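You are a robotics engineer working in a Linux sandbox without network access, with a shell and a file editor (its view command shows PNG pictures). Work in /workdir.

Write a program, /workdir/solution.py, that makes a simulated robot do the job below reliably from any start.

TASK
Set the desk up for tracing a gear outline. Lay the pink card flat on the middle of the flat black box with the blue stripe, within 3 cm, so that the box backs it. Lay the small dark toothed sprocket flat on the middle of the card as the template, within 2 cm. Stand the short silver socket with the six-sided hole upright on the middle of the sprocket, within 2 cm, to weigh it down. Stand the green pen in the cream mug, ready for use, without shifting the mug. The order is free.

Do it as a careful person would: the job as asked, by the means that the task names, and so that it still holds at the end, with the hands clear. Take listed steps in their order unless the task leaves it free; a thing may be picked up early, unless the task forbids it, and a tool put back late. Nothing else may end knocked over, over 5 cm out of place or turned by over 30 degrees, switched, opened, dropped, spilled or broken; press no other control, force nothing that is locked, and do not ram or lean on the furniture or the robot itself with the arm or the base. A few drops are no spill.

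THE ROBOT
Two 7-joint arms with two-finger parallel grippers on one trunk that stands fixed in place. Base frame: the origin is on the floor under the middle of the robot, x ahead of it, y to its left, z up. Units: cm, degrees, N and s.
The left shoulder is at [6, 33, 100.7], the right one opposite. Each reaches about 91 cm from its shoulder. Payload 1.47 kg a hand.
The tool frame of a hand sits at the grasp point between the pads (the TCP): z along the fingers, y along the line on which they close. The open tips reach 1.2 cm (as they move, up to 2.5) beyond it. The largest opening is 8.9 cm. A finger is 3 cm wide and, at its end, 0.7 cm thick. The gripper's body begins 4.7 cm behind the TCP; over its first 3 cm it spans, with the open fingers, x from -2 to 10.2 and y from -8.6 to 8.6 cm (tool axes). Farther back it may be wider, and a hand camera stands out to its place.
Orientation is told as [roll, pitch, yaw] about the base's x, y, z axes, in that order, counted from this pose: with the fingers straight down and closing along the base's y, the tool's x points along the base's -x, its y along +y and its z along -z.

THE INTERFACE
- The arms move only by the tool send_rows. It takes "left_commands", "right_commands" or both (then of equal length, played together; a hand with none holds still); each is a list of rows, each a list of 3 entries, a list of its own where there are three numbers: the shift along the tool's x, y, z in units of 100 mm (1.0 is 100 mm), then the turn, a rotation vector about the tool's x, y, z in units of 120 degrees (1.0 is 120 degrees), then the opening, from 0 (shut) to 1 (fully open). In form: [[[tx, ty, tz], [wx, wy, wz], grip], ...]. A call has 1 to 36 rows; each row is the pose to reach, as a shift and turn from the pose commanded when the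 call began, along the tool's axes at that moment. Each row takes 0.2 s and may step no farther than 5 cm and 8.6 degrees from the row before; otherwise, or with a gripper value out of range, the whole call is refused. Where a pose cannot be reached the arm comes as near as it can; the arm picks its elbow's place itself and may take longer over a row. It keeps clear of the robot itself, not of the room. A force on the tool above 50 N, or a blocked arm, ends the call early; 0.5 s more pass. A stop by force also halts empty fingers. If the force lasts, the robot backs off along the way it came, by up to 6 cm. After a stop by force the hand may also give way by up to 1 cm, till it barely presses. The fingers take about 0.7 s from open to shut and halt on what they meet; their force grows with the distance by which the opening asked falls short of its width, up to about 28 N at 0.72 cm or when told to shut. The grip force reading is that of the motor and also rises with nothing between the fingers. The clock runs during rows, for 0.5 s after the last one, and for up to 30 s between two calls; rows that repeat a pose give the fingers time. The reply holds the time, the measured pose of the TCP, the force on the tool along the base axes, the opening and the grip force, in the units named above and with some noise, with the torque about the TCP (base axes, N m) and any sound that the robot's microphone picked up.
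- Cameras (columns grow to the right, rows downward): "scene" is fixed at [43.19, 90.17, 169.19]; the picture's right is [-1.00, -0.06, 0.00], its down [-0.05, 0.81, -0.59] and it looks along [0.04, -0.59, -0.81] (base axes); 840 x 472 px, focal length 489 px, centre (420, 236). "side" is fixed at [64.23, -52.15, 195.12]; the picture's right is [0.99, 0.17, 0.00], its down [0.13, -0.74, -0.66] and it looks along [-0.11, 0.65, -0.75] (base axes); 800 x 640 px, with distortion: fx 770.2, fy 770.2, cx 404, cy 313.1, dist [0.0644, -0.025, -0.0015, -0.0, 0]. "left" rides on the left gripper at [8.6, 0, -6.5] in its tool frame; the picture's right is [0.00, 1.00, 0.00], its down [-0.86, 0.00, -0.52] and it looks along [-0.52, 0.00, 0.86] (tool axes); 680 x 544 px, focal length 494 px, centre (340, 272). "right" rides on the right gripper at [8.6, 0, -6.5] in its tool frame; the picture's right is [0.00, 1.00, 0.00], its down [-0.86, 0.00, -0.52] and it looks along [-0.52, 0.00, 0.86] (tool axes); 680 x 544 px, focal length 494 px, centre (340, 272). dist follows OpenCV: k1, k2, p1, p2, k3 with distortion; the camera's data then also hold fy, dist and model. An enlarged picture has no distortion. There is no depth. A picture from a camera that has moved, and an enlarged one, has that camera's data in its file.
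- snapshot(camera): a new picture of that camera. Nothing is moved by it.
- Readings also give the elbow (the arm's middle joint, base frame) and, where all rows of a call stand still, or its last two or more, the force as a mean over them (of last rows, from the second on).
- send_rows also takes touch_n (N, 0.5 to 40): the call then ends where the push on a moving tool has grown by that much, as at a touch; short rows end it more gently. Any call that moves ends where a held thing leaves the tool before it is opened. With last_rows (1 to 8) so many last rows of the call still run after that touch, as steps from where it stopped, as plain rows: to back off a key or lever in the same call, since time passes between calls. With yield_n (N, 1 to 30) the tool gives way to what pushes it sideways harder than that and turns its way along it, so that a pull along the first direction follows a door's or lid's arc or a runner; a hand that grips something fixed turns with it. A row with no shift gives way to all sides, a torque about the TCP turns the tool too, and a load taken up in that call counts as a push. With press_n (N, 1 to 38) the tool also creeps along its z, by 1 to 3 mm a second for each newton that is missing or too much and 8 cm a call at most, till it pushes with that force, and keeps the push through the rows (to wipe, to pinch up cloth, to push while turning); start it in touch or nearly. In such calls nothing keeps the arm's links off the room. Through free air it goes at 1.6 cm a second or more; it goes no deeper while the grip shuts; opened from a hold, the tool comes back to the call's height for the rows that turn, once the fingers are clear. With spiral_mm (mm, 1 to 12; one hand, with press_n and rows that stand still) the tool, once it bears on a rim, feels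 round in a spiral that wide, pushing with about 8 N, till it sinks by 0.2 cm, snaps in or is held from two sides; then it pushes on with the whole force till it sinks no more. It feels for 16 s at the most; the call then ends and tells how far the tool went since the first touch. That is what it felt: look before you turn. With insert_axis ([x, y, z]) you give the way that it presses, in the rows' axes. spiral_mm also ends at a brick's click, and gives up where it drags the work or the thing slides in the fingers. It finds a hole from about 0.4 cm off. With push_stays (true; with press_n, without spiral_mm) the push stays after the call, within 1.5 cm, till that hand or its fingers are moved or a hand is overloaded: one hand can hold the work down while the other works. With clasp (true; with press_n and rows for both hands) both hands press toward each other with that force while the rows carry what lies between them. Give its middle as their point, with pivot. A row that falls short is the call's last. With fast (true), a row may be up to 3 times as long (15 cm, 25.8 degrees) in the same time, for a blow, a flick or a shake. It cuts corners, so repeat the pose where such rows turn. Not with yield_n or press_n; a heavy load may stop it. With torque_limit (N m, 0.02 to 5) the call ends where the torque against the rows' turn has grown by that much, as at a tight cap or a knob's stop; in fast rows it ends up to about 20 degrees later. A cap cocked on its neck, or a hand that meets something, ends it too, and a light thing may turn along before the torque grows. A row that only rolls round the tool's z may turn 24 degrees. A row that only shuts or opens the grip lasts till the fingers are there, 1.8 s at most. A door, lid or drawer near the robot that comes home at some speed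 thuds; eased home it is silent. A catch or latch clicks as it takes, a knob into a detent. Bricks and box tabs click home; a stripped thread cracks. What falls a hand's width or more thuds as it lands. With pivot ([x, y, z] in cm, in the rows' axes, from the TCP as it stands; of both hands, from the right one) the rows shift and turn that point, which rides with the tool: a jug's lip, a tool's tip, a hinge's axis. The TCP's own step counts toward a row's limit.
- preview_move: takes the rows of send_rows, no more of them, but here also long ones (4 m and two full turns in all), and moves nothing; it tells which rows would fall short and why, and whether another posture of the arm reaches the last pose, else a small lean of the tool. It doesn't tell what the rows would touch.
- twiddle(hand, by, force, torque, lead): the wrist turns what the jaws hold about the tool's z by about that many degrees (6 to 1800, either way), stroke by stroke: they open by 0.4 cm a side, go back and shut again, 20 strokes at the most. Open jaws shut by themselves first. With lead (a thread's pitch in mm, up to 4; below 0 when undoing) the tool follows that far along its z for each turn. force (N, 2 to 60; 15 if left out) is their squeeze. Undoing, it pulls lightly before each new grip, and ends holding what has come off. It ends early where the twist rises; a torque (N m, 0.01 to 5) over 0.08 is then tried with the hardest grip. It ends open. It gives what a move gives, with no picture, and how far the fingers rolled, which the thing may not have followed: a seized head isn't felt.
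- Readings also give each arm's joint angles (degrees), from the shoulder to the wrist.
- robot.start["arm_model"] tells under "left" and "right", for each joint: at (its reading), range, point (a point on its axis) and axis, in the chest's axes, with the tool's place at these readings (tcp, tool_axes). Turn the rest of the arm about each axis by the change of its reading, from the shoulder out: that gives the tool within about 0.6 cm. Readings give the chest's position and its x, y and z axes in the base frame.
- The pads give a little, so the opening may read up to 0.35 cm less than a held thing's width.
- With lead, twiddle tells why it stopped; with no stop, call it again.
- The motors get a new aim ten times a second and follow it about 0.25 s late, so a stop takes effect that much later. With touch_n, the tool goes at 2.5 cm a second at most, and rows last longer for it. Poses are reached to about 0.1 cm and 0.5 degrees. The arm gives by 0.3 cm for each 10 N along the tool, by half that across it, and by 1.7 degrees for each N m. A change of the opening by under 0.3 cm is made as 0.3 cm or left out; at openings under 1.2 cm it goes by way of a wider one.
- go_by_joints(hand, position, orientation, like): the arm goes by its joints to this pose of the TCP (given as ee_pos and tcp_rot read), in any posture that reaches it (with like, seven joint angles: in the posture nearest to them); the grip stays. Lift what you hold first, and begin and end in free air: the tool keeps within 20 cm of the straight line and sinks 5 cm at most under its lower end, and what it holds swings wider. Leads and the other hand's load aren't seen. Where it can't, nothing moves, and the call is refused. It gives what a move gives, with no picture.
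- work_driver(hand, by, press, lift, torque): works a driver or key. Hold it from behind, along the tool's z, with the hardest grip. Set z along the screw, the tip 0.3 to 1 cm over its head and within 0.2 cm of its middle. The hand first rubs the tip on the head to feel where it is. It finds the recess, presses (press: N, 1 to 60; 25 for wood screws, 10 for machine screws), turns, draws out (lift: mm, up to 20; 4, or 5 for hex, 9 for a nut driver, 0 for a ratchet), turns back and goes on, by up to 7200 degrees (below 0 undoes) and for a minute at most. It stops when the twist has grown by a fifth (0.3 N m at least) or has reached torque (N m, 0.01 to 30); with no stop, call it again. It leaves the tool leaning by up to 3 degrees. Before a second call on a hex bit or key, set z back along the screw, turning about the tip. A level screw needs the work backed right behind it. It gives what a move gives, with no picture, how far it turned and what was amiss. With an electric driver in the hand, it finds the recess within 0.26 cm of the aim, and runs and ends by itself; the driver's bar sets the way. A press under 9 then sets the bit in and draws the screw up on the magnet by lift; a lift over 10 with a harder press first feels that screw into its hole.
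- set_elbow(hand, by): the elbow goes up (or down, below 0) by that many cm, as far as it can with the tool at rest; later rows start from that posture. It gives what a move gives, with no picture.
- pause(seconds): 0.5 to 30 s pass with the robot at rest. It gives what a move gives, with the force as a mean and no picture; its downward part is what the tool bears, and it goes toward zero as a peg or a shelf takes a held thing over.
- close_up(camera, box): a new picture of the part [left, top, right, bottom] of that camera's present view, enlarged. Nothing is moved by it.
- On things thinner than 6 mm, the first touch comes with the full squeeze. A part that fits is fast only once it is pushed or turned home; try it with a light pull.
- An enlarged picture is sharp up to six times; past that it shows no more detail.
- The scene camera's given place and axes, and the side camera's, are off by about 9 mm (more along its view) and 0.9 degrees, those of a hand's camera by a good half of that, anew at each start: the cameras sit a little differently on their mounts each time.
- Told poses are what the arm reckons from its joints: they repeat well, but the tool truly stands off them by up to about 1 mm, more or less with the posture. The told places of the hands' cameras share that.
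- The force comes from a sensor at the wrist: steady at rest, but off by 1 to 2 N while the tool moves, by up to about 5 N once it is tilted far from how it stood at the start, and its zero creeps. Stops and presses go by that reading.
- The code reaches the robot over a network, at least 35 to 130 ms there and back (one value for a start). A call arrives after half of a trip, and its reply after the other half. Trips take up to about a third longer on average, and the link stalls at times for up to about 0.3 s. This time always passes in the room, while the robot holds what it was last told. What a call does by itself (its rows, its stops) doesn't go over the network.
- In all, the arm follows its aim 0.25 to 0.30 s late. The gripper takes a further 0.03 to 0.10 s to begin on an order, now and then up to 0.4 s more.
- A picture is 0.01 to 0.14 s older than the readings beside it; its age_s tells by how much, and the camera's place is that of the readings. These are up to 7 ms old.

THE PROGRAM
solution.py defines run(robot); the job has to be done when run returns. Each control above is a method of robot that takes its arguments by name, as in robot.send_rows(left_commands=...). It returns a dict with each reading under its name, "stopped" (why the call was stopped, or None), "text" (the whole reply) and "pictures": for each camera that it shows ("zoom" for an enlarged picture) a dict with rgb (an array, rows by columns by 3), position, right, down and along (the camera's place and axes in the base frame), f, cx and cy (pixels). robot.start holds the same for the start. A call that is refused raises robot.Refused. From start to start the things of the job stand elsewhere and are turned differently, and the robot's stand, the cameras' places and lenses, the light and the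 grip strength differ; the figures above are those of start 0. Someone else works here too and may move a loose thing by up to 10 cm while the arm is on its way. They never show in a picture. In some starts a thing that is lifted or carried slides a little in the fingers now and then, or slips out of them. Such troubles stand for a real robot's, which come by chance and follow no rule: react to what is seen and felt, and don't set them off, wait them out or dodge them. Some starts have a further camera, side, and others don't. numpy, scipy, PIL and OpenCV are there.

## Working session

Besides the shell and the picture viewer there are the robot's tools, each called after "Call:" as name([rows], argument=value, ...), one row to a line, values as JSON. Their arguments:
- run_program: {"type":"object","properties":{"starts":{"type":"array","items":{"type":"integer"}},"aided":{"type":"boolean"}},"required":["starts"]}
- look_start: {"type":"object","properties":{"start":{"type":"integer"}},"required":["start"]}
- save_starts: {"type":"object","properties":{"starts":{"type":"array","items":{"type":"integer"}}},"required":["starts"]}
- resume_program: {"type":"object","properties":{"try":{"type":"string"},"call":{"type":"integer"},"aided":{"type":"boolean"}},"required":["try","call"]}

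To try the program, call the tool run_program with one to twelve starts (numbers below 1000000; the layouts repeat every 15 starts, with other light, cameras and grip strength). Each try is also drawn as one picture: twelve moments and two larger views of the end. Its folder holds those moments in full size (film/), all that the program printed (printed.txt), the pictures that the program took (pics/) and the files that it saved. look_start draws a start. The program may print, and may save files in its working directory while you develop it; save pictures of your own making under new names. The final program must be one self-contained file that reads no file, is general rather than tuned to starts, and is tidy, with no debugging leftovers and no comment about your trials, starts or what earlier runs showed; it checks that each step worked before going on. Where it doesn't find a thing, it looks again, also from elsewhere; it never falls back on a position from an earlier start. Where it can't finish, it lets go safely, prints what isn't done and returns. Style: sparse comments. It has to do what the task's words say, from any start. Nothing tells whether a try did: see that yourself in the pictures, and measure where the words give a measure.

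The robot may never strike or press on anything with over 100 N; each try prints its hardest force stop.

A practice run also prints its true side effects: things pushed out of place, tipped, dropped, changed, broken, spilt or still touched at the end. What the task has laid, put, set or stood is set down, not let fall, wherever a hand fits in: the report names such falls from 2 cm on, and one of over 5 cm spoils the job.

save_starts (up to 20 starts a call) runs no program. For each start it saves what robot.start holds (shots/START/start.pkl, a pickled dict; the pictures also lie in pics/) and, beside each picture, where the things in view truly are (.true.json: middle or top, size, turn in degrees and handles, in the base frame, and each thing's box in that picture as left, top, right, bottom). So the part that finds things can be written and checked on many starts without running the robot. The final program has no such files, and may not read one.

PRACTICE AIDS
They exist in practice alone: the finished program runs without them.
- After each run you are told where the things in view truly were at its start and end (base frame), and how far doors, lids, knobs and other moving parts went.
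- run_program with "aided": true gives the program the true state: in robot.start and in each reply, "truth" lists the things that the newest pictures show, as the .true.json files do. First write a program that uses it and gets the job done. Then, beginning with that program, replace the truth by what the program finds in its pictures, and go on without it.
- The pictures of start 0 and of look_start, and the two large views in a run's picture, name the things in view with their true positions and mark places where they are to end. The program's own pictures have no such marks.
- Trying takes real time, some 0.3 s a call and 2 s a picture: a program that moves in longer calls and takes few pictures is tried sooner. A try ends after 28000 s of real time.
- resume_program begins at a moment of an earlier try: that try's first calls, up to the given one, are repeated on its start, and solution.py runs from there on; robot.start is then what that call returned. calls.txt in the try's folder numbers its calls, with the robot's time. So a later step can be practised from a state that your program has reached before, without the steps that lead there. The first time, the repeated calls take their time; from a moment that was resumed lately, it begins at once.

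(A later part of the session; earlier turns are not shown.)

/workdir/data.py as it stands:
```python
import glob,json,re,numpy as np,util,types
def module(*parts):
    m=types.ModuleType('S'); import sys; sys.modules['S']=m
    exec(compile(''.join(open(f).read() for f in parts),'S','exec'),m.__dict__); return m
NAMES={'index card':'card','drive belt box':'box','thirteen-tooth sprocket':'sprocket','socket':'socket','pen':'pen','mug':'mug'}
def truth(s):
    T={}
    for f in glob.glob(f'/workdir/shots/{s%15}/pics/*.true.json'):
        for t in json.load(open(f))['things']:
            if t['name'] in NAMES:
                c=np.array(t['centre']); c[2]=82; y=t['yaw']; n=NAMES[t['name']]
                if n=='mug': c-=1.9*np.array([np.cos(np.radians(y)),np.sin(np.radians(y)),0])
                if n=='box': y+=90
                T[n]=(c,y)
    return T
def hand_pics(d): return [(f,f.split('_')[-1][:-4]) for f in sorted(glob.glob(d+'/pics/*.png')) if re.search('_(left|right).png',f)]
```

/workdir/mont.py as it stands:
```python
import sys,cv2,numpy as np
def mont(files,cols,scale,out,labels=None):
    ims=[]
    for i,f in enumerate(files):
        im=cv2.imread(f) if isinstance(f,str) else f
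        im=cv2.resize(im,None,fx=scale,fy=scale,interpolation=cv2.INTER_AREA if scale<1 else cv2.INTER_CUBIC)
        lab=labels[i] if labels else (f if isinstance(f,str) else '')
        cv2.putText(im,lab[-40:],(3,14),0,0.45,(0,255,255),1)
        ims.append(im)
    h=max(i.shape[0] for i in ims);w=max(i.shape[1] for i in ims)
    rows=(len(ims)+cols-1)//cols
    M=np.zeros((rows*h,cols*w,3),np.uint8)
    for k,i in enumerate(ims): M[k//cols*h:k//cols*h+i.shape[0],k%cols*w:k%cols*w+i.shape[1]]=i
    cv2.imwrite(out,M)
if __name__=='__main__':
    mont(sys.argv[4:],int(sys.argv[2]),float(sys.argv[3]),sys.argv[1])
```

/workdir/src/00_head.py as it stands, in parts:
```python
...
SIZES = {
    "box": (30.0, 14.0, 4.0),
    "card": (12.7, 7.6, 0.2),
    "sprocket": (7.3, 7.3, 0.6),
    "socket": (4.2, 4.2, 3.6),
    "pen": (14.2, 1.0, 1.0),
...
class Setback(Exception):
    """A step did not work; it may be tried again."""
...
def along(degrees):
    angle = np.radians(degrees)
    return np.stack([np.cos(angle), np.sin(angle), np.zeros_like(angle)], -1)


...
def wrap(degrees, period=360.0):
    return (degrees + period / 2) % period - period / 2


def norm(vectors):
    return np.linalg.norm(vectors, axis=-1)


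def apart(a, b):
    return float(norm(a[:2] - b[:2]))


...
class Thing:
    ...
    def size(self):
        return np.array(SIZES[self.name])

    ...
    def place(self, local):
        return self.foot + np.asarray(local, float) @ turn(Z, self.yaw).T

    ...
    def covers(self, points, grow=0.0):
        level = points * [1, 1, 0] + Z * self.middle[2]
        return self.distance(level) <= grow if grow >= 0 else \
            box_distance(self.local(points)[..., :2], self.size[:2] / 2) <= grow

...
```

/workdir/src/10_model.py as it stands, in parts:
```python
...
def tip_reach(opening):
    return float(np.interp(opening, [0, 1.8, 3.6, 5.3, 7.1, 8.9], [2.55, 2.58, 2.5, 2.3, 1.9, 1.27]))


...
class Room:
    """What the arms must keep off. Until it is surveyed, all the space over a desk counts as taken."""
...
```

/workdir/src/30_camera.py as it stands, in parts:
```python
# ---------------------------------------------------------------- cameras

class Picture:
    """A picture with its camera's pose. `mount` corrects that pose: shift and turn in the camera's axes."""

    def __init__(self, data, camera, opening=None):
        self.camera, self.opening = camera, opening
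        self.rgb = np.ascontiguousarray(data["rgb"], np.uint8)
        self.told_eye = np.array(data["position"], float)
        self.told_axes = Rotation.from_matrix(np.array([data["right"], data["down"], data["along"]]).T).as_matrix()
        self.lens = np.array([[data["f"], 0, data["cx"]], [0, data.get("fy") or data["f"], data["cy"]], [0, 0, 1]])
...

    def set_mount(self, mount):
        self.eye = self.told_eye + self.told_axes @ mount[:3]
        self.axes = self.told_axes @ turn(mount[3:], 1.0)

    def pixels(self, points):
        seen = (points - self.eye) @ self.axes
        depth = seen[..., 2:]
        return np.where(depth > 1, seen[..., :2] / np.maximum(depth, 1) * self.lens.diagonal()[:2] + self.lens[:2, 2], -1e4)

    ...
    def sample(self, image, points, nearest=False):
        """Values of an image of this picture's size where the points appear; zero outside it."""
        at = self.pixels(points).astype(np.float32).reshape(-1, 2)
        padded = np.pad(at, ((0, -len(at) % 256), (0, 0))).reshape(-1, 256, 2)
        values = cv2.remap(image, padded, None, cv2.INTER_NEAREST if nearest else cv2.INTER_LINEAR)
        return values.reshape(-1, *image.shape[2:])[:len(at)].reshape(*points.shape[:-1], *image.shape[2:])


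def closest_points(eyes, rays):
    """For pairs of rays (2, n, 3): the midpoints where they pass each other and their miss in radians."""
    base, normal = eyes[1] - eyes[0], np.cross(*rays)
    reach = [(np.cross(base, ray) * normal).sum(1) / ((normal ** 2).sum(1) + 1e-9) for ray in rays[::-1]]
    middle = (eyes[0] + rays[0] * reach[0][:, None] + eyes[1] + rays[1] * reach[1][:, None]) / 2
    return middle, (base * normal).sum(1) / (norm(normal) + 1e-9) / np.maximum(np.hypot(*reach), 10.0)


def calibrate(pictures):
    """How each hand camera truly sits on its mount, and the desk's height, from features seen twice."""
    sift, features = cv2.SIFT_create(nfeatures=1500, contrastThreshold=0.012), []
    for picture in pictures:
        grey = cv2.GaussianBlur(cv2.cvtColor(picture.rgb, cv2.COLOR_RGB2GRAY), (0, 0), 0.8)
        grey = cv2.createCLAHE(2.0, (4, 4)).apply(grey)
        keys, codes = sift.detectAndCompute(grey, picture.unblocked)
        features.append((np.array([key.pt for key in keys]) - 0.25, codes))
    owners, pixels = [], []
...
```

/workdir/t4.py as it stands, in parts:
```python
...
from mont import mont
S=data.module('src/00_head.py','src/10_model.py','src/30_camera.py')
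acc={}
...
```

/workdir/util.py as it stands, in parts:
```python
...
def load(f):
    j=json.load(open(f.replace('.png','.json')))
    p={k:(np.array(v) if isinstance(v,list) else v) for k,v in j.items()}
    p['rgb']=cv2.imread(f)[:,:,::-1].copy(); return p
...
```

View /workdir/v/a.png

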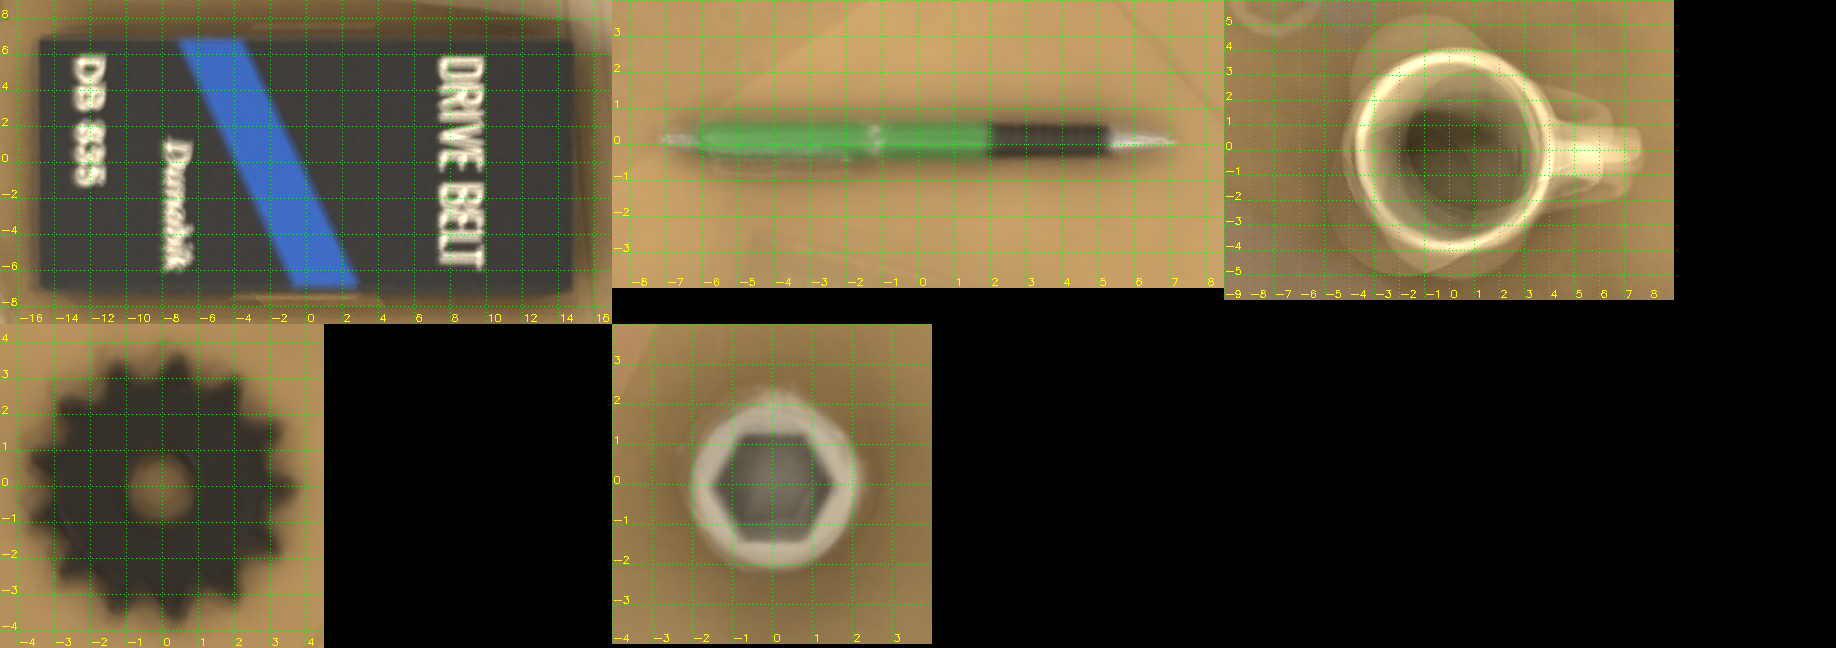

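```bash
cd /workdir; python3 - <<'E'
s=open('src/30_camera.py').read()
a=s.index('class Picture:'); b=s.index('    def set_mount')
s=s[:a]+'''def ramp(values, zero, one):
    return np.clip((values - zero) / (one - zero), 0, 1).astype(np.float32)


def tones(rgb):
    """Log brightness, warmth (red over blue) and greenness of each pixel."""
    red, green, blue = cv2.split(np.log(cv2.GaussianBlur(rgb.astype(np.float32), (0, 0), 0.8) + 3))
    return cv2.merge([green, red - blue, green - (red + blue) / 2])


class Picture:
    """A hand camera's picture, as maps of colours told apart from the desk's brown."""

    def __init__(self, data, camera, pose, opening, desk_tone=None, load=None):
        self.camera = camera
        self.rgb = np.ascontiguousarray(data["rgb"], np.uint8)
        self.told_eye = np.array(data["position"], float)
        self.told_axes = Rotation.from_matrix(np.array([data["right"], data["down"], data["along"]]).T).as_matrix()
        self.lens = np.array([[data["f"], 0, data["cx"] - 0.5], [0, data["f"], data["cy"] - 0.5], [0, 0, 1]])
        self.pose, self.opening, self.load = pose, opening, load
        self.set_mount(np.zeros(6))
        self.mask_hand(0.7)

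        raw = tones(self.rgb)
        some = raw[::4, ::4].reshape(-1, 3)
        brown = some[(some[:, 1] > 0.42) & (np.abs(some[:, 2] - 0.1) < 0.1)]
        self.desk_tone = np.median(brown, 0) if len(brown) > 1500 or desk_tone is None else desk_tone
        light, warm, green = cv2.split(raw - self.desk_tone)
        cool, blue, pink = ramp(warm, -0.12, -0.26), ramp(warm, -0.9, -1.2), ramp(green, -0.14, -0.26)
        pink *= ramp(light, -0.8, -0.5) * (1 - blue)
        leafy = ramp(green, 0.09, 0.2)
        dark = np.maximum(cool * ramp(light, -0.1, -0.35), ramp(light, -1.0, -1.3)) * (1 - pink)
        self.maps = {
            "light": light, "pink": pink, "blue": blue, "green": leafy,
            "dark": dark * (1 - blue) * (1 - leafy),
            "black or blue": np.maximum(dark, blue),
            "grey": ramp(warm, -0.15, -0.3) * (1 - blue) * (1 - pink) * (1 - leafy),
            "cream": ramp(warm, -0.05, -0.13) * ramp(warm, -0.55, -0.4) * ramp(light, -0.2, 0.1) * (1 - pink),
            "desk": ramp(np.abs(warm), 0.2, 0.12) * ramp(np.abs(green), 0.09, 0.05) * ramp(light, -1.3, -1.0),
        }

    def mask_hand(self, margin):
        tcp, tool = self.pose
        reach, pad = tip_reach(self.opening), self.opening / 2
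        shapes = [np.array(list(itertools.product(
            (-1.5 - margin, 1.5 + margin), (side * (pad - margin), side * (pad + thickness + margin)), (-3.5, end + margin))))
            for side in (1, -1) for thickness, end in ((0.7, reach), (1.4, reach - 1.0))]
        if self.load is not None:
            corners = np.vstack([np.eye(3), -np.eye(3)])
            shapes.append((self.load[:, None, :3] + corners * (self.load[:, None, 3:] + 0.5)).reshape(-1, 3))
        self.unblocked = np.ones(self.rgb.shape[:2], np.uint8)
        for shape in shapes:
            pixels = self.pixels(tcp + shape @ tool.T)
            pixels = np.clip(pixels[pixels[:, 0] != BEHIND], -5000, 5000)
            if len(pixels) > 2:
                cv2.fillConvexPoly(self.unblocked, cv2.convexHull(pixels.astype(np.int32)), 0)

'''+s[b:]
s=s.replace("self.lens[:2, 2], -1e4)","self.lens[:2, 2], BEHIND)").replace("# ---------------------------------------------------------------- cameras\n","# ---------------------------------------------------------------- cameras\n\nBEHIND = -1e4\n\n")
a=s.index('def calibrate')
s=s[:a]+'''class Calibration:
    """How each hand camera truly sits on its mount, and the desk's height, from features seen twice."""

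    def __init__(self, pictures):
        self.pictures = pictures
        features = [self._features(picture) for picture in pictures]
        matches = []
        for i, j in itertools.combinations(range(len(pictures)), 2):
            (at, codes, bare), (other_at, other_codes, other_bare) = features[i], features[j]
            if min(len(at), len(other_at)) > 2 and norm(pictures[i].eye - pictures[j].eye) > 6:
                matches += [((i, j), (at[best.queryIdx], other_at[best.trainIdx]),
                             bare[best.queryIdx] and other_bare[best.trainIdx])
                            for best, second in cv2.BFMatcher().knnMatch(codes, other_codes, k=2)
                            if best.distance < 0.75 * second.distance]
        if len(matches) < 40:
            raise Setback("too little was seen twice to find the desk")
        owners, pixels, self.bare = (np.array(part) for part in zip(*matches))
        self.owners, self.pixels = owners.T, pixels.transpose(1, 0, 2)
        self.values = np.zeros(12)
        for gate, noise in ((0.04, 0.006), (0.012, 0.002), (0.005, 0.0012)):
            self._adjust(gate, noise)
        heights = np.sort(self._meet(self.values)[0][self._on_desk(), 2])
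        crowd = np.searchsorted(heights, heights + 0.8) - np.searchsorted(heights, heights - 0.8)
        if crowd.max(initial=0) < 8:
            raise Setback("the desk's top was not found")
        self.level = float(np.median(heights[np.abs(heights - heights[crowd.argmax()]) < 1.2]))

    @staticmethod
    def _features(picture):
        """Keypoints, their descriptors and whether each lies on the bare desk."""
        grey = cv2.GaussianBlur(cv2.cvtColor(picture.rgb, cv2.COLOR_RGB2GRAY), (0, 0), 0.8)
        bare = (cv2.blur(picture.maps["desk"], (15, 15)) > 0.85).astype(np.uint8)
        light = cv2.GaussianBlur(picture.maps["light"], (0, 0), 1.5)
        stains = np.clip(128 + 700 * (light - cv2.GaussianBlur(light, (0, 0), 14)), 0, 255).astype(np.uint8)
        at, codes, flags = [], [], []
        for image, flag in ((cv2.createCLAHE(2.0, (4, 4)).apply(grey), False), (stains, True)):
            keys, found = cv2.SIFT_create(900, contrastThreshold=0.015).detectAndCompute(
                image, picture.unblocked * (bare == flag))
            if keys:
                at += [key.pt for key in keys]
                codes += list(found)
                flags += [flag] * len(keys)
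        return np.array(at) - 0.25, np.array(codes), flags

    def mount(self, side):
        return self.values[:6] if side == "left" else self.values[6:]

    def _meet(self, values):
        eyes, rays = np.empty((2, *self.owners.shape, 3))
        for i, picture in enumerate(self.pictures):
            picture.set_mount(values[:6] if picture.camera == "left" else values[6:])
            mine = self.owners == i
            eyes[mine], rays[mine] = picture.eye, picture.rays(self.pixels[mine])
        return closest_points(eyes, rays)

    def _on_desk(self):
        points, miss = self._meet(self.values)
        return self.bare & (np.abs(miss) < 0.005) & (points[:, 2] > 50)

    def _adjust(self, gate, noise, flat=None, level=0.0):
        kept = np.abs(self._meet(self.values)[1]) < gate
        spread = np.tile([0.4, 0.4, 0.6, 0.5, 0.5, 0.5], 2)

        def misfits(values):
            points, miss = self._meet(values)
            off = [] if flat is None else (points[flat, 2] - level) / 0.3
            return np.concatenate([np.arcsinh(2 * np.concatenate([miss[kept] / noise, off])) / 2, 2 * values / spread])

        self.values = optimize.least_squares(misfits, self.values).x
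        self._meet(self.values)

    def pin_level(self, level):
        """Refine the mounts with the desk's height as it was felt."""
        flat = self._on_desk() & (np.abs(self._meet(self.values)[0][:, 2] - self.level) < 1.5)
        self._adjust(0.005, 0.0012, flat, level)
        self.level = level


'''
open('src/30_camera.py','w').write(s)
E
cat > src/40_find.py <<'E'
# ---------------------------------------------------------------- finding things

@dataclass
class Cue:
    """Pairs of points on a thing between which a map should fall by `step`."""
    colour: str
    inner: np.ndarray
    outer: np.ndarray
    step: float = 1.0
    weight: float = 1.0


def across(points, normals, widths):
    return tuple(np.concatenate([points + sign * width * normals for width in widths]) for sign in (-1, 1))


def circle(radius, z, count=24):
    normals = along(np.arange(count) * 360.0 / count)
    return normals * radius + Z * z, normals


def rectangle(length, width, z, counts):
    points, normals = [], []
    for sign in (1, -1):
        for normal, run, out, span, count in ((Y, X, width, length, counts[0]), (X, Y, length, width, counts[1])):
            points += [sign * normal * out / 2 + run * t * span + Z * z for t in np.linspace(-0.44, 0.44, count)]
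            normals += [sign * normal] * count
    return np.array(points), np.array(normals)


def cues(name, eye=None, coarse=False):
    """What a thing looks like. With the eye in its own frame, its outline follows the sides in view."""
    length, width, height = SIZES[name]

    def outline(points, normals):
        if eye is None:
            return points, normals
        return np.where((((eye - points) * normals).sum(1) > 0)[:, None], points * [1, 1, 0], points), normals

    if name == "card":
        return [Cue("pink", *across(*rectangle(length, width, height, (6, 6)), [1.0] if coarse else [0.15, 0.6]))]
    if name == "box":
        slant = np.array([1.0, 0.457, 0.0]) / np.hypot(1, 0.457)
        spine = np.array([[-2.1 - 0.457 * y, y, height] for y in np.linspace(-5.8, 5.8, 7)])
        stripe = across(np.vstack([spine + 1.68 * slant, spine - 1.68 * slant]), np.repeat([slant, -slant], 7, 0),
                        [1.4] if coarse else [0.2, 0.8])
        sides = across(*outline(*rectangle(length, width, height, (8, 6))), [2.5] if coarse else [0.2, 0.8])
        return [Cue("black or blue", *sides, weight=2.0), Cue("blue", *stripe)]
    if name == "pen":
        def flanks(xs):
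            spine = np.array([[x, 0, 0.5] for x in xs])
            return np.vstack([spine, spine] if coarse else [spine + Y * 0.25, spine - Y * 0.25]), \
                np.vstack([spine + Y * 1.1, spine - Y * 1.1])
        ends = np.array([[end + way * gap, 0, 0.5] for gap in (-0.2, -0.7, 0.2, 0.7) for end, way in ((1.9, 1), (-6.1, -1))])
        return [Cue("green", *flanks([-5.4, -4.2, -3, -2, -0.4, 1.2]), weight=2.0), Cue("green", ends[:4], ends[4:]),
                Cue("dark", *flanks([2.6, 3.6, 4.6]))]
    if name == "sprocket":
        teeth = np.arange(13) * 360.0 / 13
        disc = Cue("dark", circle(2.5, height, 13)[0], circle(4.2, height / 2, 13)[0])
        notches = [np.vstack([along(angles) * radius for radius in radii]) + Z * height / 2 for angles, radii in
                   ((teeth, (3.05, 3.35)), (teeth + 180 / 13, (3.25, 3.45)))]
        return [disc] if coarse else [disc, Cue("light", *notches[::-1], step=0.4, weight=2.0)]
    if name == "socket":
        flats = along(np.arange(6) * 60.0 + 30)
        spots = np.vstack([flats * 1.39 + np.cross(Z, flats) * t + Z * height for t in (-0.4, 0, 0.4)])
        top = Cue("grey", circle(1.5 if coarse else 1.8, height, 16)[0], circle(2.7 if coarse else 2.4, height, 16)[0])
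        hole = Cue("light", *across(spots, -np.tile(flats, (3, 1)), [0.17]), step=0.15)
        return [top] if coarse else [top, hole]
    rim, normals = circle(3.73, height)
    gap = 0.7 if coarse else 0.5
    return [Cue("light", np.vstack([rim, rim]), np.vstack([rim + gap * normals, rim - gap * normals]), step=0.25),
            Cue("cream", rim, circle(7.5, height)[0], weight=0.5)]


# Key colour, its distance from the middle at most, grid, yaw period, yaw step, least score.
SEARCH = {
    "box": ("blue", 6.0, 1.5, 360.0, 10.0, 0.5),
    "card": ("pink", 4.0, 1.0, 180.0, 12.0, 0.55),
    "pen": ("green", 1.0, 0.4, 360.0, 6.0, 0.5),
    "sprocket": ("dark", 1.5, 0.6, 360.0 / 13, None, 0.5),
    "socket": ("grey", 1.5, 0.4, 60.0, None, 0.55),
    "mug": ("cream", 4.5, 0.35, 0.0, None, 0.55),
}
STACK = ("box", "card", "sprocket", "socket")


def rate(picture, marks, feet, yaws):
    """For each pose: how well the cues hold where they can be seen, and the share that can be seen."""
    east, north = along(yaws)[:, None], along(yaws + 90)[:, None]
    total, seen, weights = 0.0, 0.0, sum(cue.weight for cue in marks)
    for cue in marks:
        local = np.vstack([cue.inner, cue.outer])
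        points = feet[:, None] + local[:, :1] * east + local[:, 1:2] * north + local[:, 2:] * Z
        layers = cv2.merge([picture.maps[cue.colour], picture.unblocked.astype(np.float32)])
        inner, outer = np.split(picture.sample(layers, points), 2, 1)
        visible = np.minimum(inner[..., 1], outer[..., 1]) > 0.99
        fall = np.clip((inner[..., 0] - outer[..., 0]) / cue.step, -0.5, 1)
        total = total + cue.weight / weights * (fall * visible).mean(1)
        seen = seen + cue.weight / weights * visible.mean(1)
    return total / np.maximum(seen, 0.05), seen


def merit(score, seen):
    return score * seen + 0.35 * (1 - seen)


def refine(picture, thing, span):
    """The best-fitting pose near the given one, and the share of the thing that is in view."""
    period, stride = SEARCH[thing.name][3:5]
    swing = stride or period / 2
    steps = np.linspace(-1, 1, 7)
    while span > 0.08:
        moves = np.array(list(itertools.product(steps, steps, steps if period else [0.0])))
        feet, yaws = thing.foot + moves * [span, span, 0], thing.yaw + moves[:, 2] * swing
        score, seen = rate(picture, cues(thing.name, thing.local(picture.eye)), feet, yaws)
        worth = merit(score, seen)
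        near_best = worth > worth.max() - 0.004
        middle = moves[near_best].mean(0)
        best = np.flatnonzero(near_best)[norm(moves[near_best] - middle).argmin()]
        thing = Thing(thing.name, feet[best], float(yaws[best]), float(score[best]))
        span, swing = span * 0.45, swing * 0.5
    return thing, float(seen[best])


def support(room, name, points):
    """Height of what the named thing would rest on with its middle at each point."""
    heights = np.full(points.shape[:-1], room.level)
    below = STACK[:STACK.index(name)] if name in STACK else ("box",) * (name == "pen")
    for other in below:
        if other in room.things:
            thing = room.things[other]
            heights = np.where(thing.covers(points), np.maximum(heights, thing.top[2]), heights)
    return heights


def detect(picture, room, name, least_seen=0.7):
    """The named thing as this picture shows it, or None."""
    colour, reach, grid, period, stride, least = SEARCH[name]
    xs, ys = np.arange(room.front - 4, room.back, grid), np.arange(*room.ends, grid)
    feet = np.stack([*np.meshgrid(xs, ys), np.zeros((len(ys), len(xs)))], -1)
    feet[..., 2] = support(room, name, feet)
    keyed = picture.sample(picture.maps[colour] * picture.unblocked, feet + Z * SIZES[name][2]) > 0.5
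    feet = feet[ndimage.maximum_filter(keyed, 2 * int(reach / grid) + 1)]
    for other in ("box", "mug"):
        if other in room.things and name in ("mug", "sprocket", "socket") and name != other and "box" != other:
            feet = feet[~room.things[other].covers(feet)]
    if not len(feet):
        return None
    yaws = np.arange(0, period, stride) if stride else np.zeros(1)
    marks = cues(name, coarse=True)
    worth = np.array([merit(*rate(picture, marks, feet, np.full(len(feet), yaw))) for yaw in yaws])
    fits = []
    for _ in range(4):
        turned, spot = np.unravel_index(worth.argmax(), worth.shape)
        if worth[turned, spot] < 0.3:
            break
        fits.append(refine(picture, Thing(name, feet[spot], yaws[turned]), max(0.6, 1.6 * grid)))
        close = norm(feet - feet[spot]) < 3.0
        worth[np.ix_(np.abs(wrap(yaws - yaws[turned], period or 360)) < 40, close)] = -1
    fits = [fit for fit in fits if fit[0].score > least and fit[1] >= least_seen]
    if not fits:
        return None
    thing, seen = max(fits, key=lambda fit: merit(fit[0].score, fit[1]))
    if name == "mug":
        thing.yaw = handle_bearing(picture, thing)
    return replace(thing, score=float(merit(thing.score, seen)))


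def handle_bearing(picture, mug):
    angles = np.arange(0, 360, 5.0)
    spine = mug.foot + np.stack([along(angles) * r + Z * z for r, z in ((5, 8.3), (5.8, 8.3), (6.6, 7.8))], 1)
    aside = along(angles + 90)[:, None] * 1.8
    light, left, right = (picture.sample(picture.maps["light"], spine + side * aside) for side in (0, 1, -1))
    ridge = np.clip(light - left, -0.3, 0.3) + np.clip(light - right, -0.3, 0.3)
    return float(angles[(ridge + picture.sample(picture.maps["cream"], spine)).mean(1).argmax()])


def desk_mask(picture):
    return (cv2.blur(picture.maps["desk"], (3, 3)) > 0.5).astype(np.uint8) * picture.unblocked


def measure_desk(room, pictures):
    """Set the desk's front edge, back and ends from where the pictures show its top."""
    cell = 0.2
    xs, ys = np.arange(15, 120, cell), np.arange(-90, 95, 1.0)
    plane = np.stack([*np.meshgrid(xs, ys), np.full((len(ys), len(xs)), room.level)], -1)
    tops, fronts = [], []
    for picture in pictures:
        top = ndimage.binary_opening(picture.sample(desk_mask(picture), plane, True), np.ones((3, 11)))
        seen = ndimage.minimum_filter(picture.sample(picture.unblocked, plane, True), (3, 21)) > 0
        tops.append(top)
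        first = top.argmax(1)
        rows = top.any(1) & seen[np.arange(len(ys)), first] & (xs[first] < picture.eye[0])
        fronts += list(xs[first[rows]] - cell / 2)
    labels, _ = ndimage.label(np.any(tops, 0))
    if not labels.any() or len(fronts) < 15:
        raise Setback("the desk's front edge was not found")
    top = labels == np.bincount(labels[labels > 0]).argmax()
    rows = np.flatnonzero(top.sum(1) * cell > 8)
    fronts = np.array(fronts)
    room.front = float(np.median(fronts[fronts < np.percentile(fronts, 25) + 1.5]))
    room.back = float(np.percentile(xs[len(xs) - 1 - top[rows, ::-1].argmax(1)], 80))
    room.ends = (float(ys[rows[0]] - 3), float(ys[rows[-1]] + 3))


def map_clutter(room, pictures):
    """Whatever else stands on the desk: the space through which no picture sees the desk or a known thing."""
    xs, ys = np.arange(room.front + 1, room.back - 1.5), np.arange(*room.ends)
    plane = np.stack([*np.meshgrid(xs, ys), np.full((len(ys), len(xs)), room.level)], -1)
    masks = []
    for picture in pictures:
        mask = cv2.morphologyEx(desk_mask(picture), cv2.MORPH_CLOSE, np.ones((7, 7), np.uint8))
        for thing in room.things.values():
            shapes = [thing.outline(0.8)] + [thing.place(circle(2.5, 0)[0] + X * 5.8)] * (thing.name == "mug")
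            for shape in shapes:
                pixels = picture.pixels(np.vstack([shape, shape + Z * thing.size[2]]))
                if np.abs(pixels).max() < 3000:
                    cv2.fillConvexPoly(mask, cv2.convexHull(pixels.astype(np.int32)), 1)
        masks.append(mask * picture.unblocked)
    taken, layers = np.ones(plane.shape[:2], bool), []
    for height in np.arange(0.0, 35.0):
        points = plane + Z * height
        for picture, mask in zip(pictures, masks):
            taken &= picture.sample(mask, points, True) == 0
        if not height:
            taken = ndimage.binary_opening(taken, np.ones((2, 2)))
        layers.append(points[taken] + Z * 0.5)
    room.clutter = cKDTree(np.vstack(layers + [[0, 0, -100.0]]))


E
cat >> data.py <<'E'
MOUNT=np.array([8.6,0,-6.5]); C=np.array([[0,1,0],[-.8561,0,-.5168],[-.5168,0,.8561]]).T
def picture(S,f,c,opening=8.87,**k):
    d=util.load(f); R=np.array([d['right'],d['down'],d['along']]).T@C.T
    return S.Picture(d,c,(d['position']-R@MOUNT,R),opening,**k)
E
cat > t5.py <<'E'
import data,util,glob,numpy as np,cv2,time,sys
from mont import mont
np.set_printoptions(precision=2,suppress=True,linewidth=200)
S=data.module('src/00_head.py','src/10_model.py','src/30_camera.py','src/40_find.py')
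ims=[]
for d in sorted(glob.glob('runs/006_*')):
    s=int(d.split('start')[1]); T=data.truth(s); t=time.time()
    P=[data.picture(S,f,c) for f,c in data.hand_pics(d)]
    cal=S.Calibration(P); l=cal.level; v=cal.values.copy(); n=cal._on_desk().sum(); cal.pin_level(82.)
    room=S.Room(); room.level=82.
    for p in P: p.mask_hand(.25)
    S.measure_desk(room,P)
    print(s,'level %.2f n %d shift %.2f'%(l,n,abs(v-cal.values).max()),'desk %.2f %.2f'%(room.front,room.back),room.ends)
    for n in ('box','mug','card','pen','sprocket','socket'):
        F=[S.detect(p,room,n) for p in P]; F=[f for f in F if f]
        print('   ',n,' '.join('%.2f:%.1f/%d'%(f.score,S.apart(f.foot,T[n][0]),S.wrap(f.yaw-T[n][1],S.SEARCH[n][3] or 360)) for f in F))
        if F: room.things[n]=max(F,key=lambda f:f.score)
    S.map_clutter(room,P); print('    %.1fs'%(time.time()-t))
    H=np.zeros((100,190)); q=room.clutter.data[:-1]; np.maximum.at(H,((q[:,0]-15).astype(int),(95-q[:,1]).astype(int)),q[:,2]-82+5)
    im=cv2.resize(cv2.applyColorMap((H*6).astype(np.uint8),cv2.COLORMAP_JET),None,fx=2.5,fy=2.5,interpolation=0)
    for t in room.things.values(): o=t.outline(); cv2.polylines(im,[np.c_[(95-o[:,1])*2.5,(o[:,0]-15)*2.5].astype(np.int32)],True,(255,255,255))
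    ims.append(im[::-1].copy())
mont(ims,4,1,'v/a.png')
E
python3 t5.py
```

```text
0 level 82.00 n 158 shift 0.07 desk 34.90 94.60 (-91.0, 77.0)
    box 0.90:0.1/0 0.71:0.1/0 0.93:0.1/0
    mug 0.72:0.2/-4
    card 0.95:0.1/0 0.94:0.1/0
    pen 0.99:0.3/0 1.00:0.3/0 0.88:0.3/-1 1.00:0.3/0 0.83:0.2/0
    sprocket 0.95:0.2/0 0.99:0.3/0 1.00:0.1/0 1.00:0.1/0
    socket 0.99:0.3/13 0.97:0.1/-24 1.00:0.1/6 1.00:0.1/6
    8.5s
1 level 81.88 n 649 shift 0.11 desk 25.10 84.40 (-89.0, 77.0)
    box 0.57:4.3/-178 0.91:0.1/0 0.85:0.1/0 0.93:0.0/0 0.64:4.3/179
    mug 0.93:0.1/-3
    card 0.73:0.1/0 0.95:0.0/0 0.95:0.0/0
    pen 0.99:0.2/0 0.99:0.2/0 0.99:0.3/0
    sprocket 0.50:29.9/-3 1.00:0.1/0 0.90:0.3/1 0.85:0.2/0 0.85:0.2/0
    socket 0.91:0.2/3 0.75:0.1/-29 1.00:0.1/-29 0.62:59.5/-21 1.00:0.1/-29
    8.7s
13 level 81.70 n 170 shift 0.21 desk 30.10 89.60 (-90.0, 77.0)
    box 0.79:0.1/0 0.92:0.2/0 0.90:0.2/0
    mug 0.94:0.3/5 1.00:0.1/-5
    card 0.76:0.2/0 0.83:0.0/0 0.76:0.1/0 0.79:0.1/0 0.78:0.2/0
    pen 0.98:0.2/0 0.99:0.1/0 0.99:0.2/0 0.48:76.4/-13 1.00:0.1/0 0.99:0.1/0
    sprocket 0.85:0.1/0 0.98:0.2/-1 1.00:0.2/0 0.46:32.4/3
    socket 1.00:0.2/-26 0.60:0.4/1 1.00:0.1/-14
    8.5s
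14 level 81.76 n 142 shift 0.16 desk 25.10 84.40 (-87.0, 82.0)
    box 0.96:0.1/0 0.96:0.2/0
    mug 0.92:0.3/-2
    card 0.85:0.1/0 0.89:0.1/0
    pen 0.60:4.4/-179 0.99:0.1/-1 0.99:0.0/0 0.99:0.1/0 0.99:0.2/0 0.61:4.4/177
    sprocket 0.56:57.4/-1 1.00:0.1/0 0.48:39.1/-6 0.87:0.2/0 0.52:44.1/-13
    socket 1.00:0.2/-3 0.92:0.2/24 0.66:69.5/-16 1.00:0.1/29 1.00:0.2/-1
    7.8s
5 level 82.02 n 130 shift 0.02 desk 34.90 94.40 (-91.0, 82.0)
    box 0.82:0.1/0 0.89:0.1/0 0.76:0.2/0 0.58:4.2/179 0.81:0.1/0 0.85:0.0/0
    mug 0.98:0.4/-2
    card 0.89:0.1/0 0.82:0.2/0 0.99:0.1/0 0.93:0.1/0 0.91:0.1/0
    pen 1.00:0.1/-1 1.00:0.1/-1 1.00:0.1/0 1.00:0.2/-1
    sprocket 0.52:35.1/13 1.00:0.2/0 1.00:0.2/0 0.50:35.0/-10
    socket 0.84:0.4/-3 1.00:0.1/-1
    8.0s
6 level 82.62 n 363 shift 0.52 desk 25.10 84.20 (-92.0, 72.0)
    box 0.86:0.1/0 0.89:0.2/0 0.64:4.4/179 0.98:0.1/0
    mug 0.83:0.6/-1 0.99:0.4/-6
    card 1.00:0.1/0 0.94:0.1/0 0.93:0.1/0
    pen 0.99:0.2/-1 1.00:0.3/0 0.99:0.3/0 0.93:0.2/-1
    sprocket 0.51:51.5/8 1.00:0.1/0 0.51:51.5/8
    socket 0.99:0.4/13 0.71:0.5/-2 1.00:0.3/-7
    8.1s
8 level 82.76 n 145 shift 0.56 desk 34.90 94.40 (-90.0, 82.0)
    box 0.80:0.5/0 0.79:0.3/0 0.86:0.3/0
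    mug 0.93:0.3/-6
    card 0.92:0.3/0 0.90:0.0/0
    pen 0.95:0.4/0 0.96:0.4/0 0.98:0.1/0 0.97:0.2/0 0.97:0.2/0 0.94:0.2/0
    sprocket 1.00:0.1/0 1.00:0.1/0 0.99:0.1/0 1.00:0.1/0 0.52:48.6/-5
    socket 1.00:0.2/-29
    8.4s
9 level 81.56 n 143 shift 0.19 desk 30.10 89.60 (-92.0, 72.0)
    box 0.86:0.1/0 0.96:0.2/0 0.98:0.3/0
    mug 0.86:0.3/-8 0.96:0.3/-3
    card 0.99:0.1/0 0.96:0.1/0
    pen 0.96:0.2/0 0.96:0.2/0 0.98:0.1/0 1.00:0.2/-1 0.54:78.7/-135 0.99:0.1/0
    sprocket 0.86:0.1/0 1.00:0.2/0 0.99:0.2/-1 1.00:0.4/0
    socket 1.00:0.4/-11 1.00:0.2/26 1.00:0.5/26
    7.3s
```

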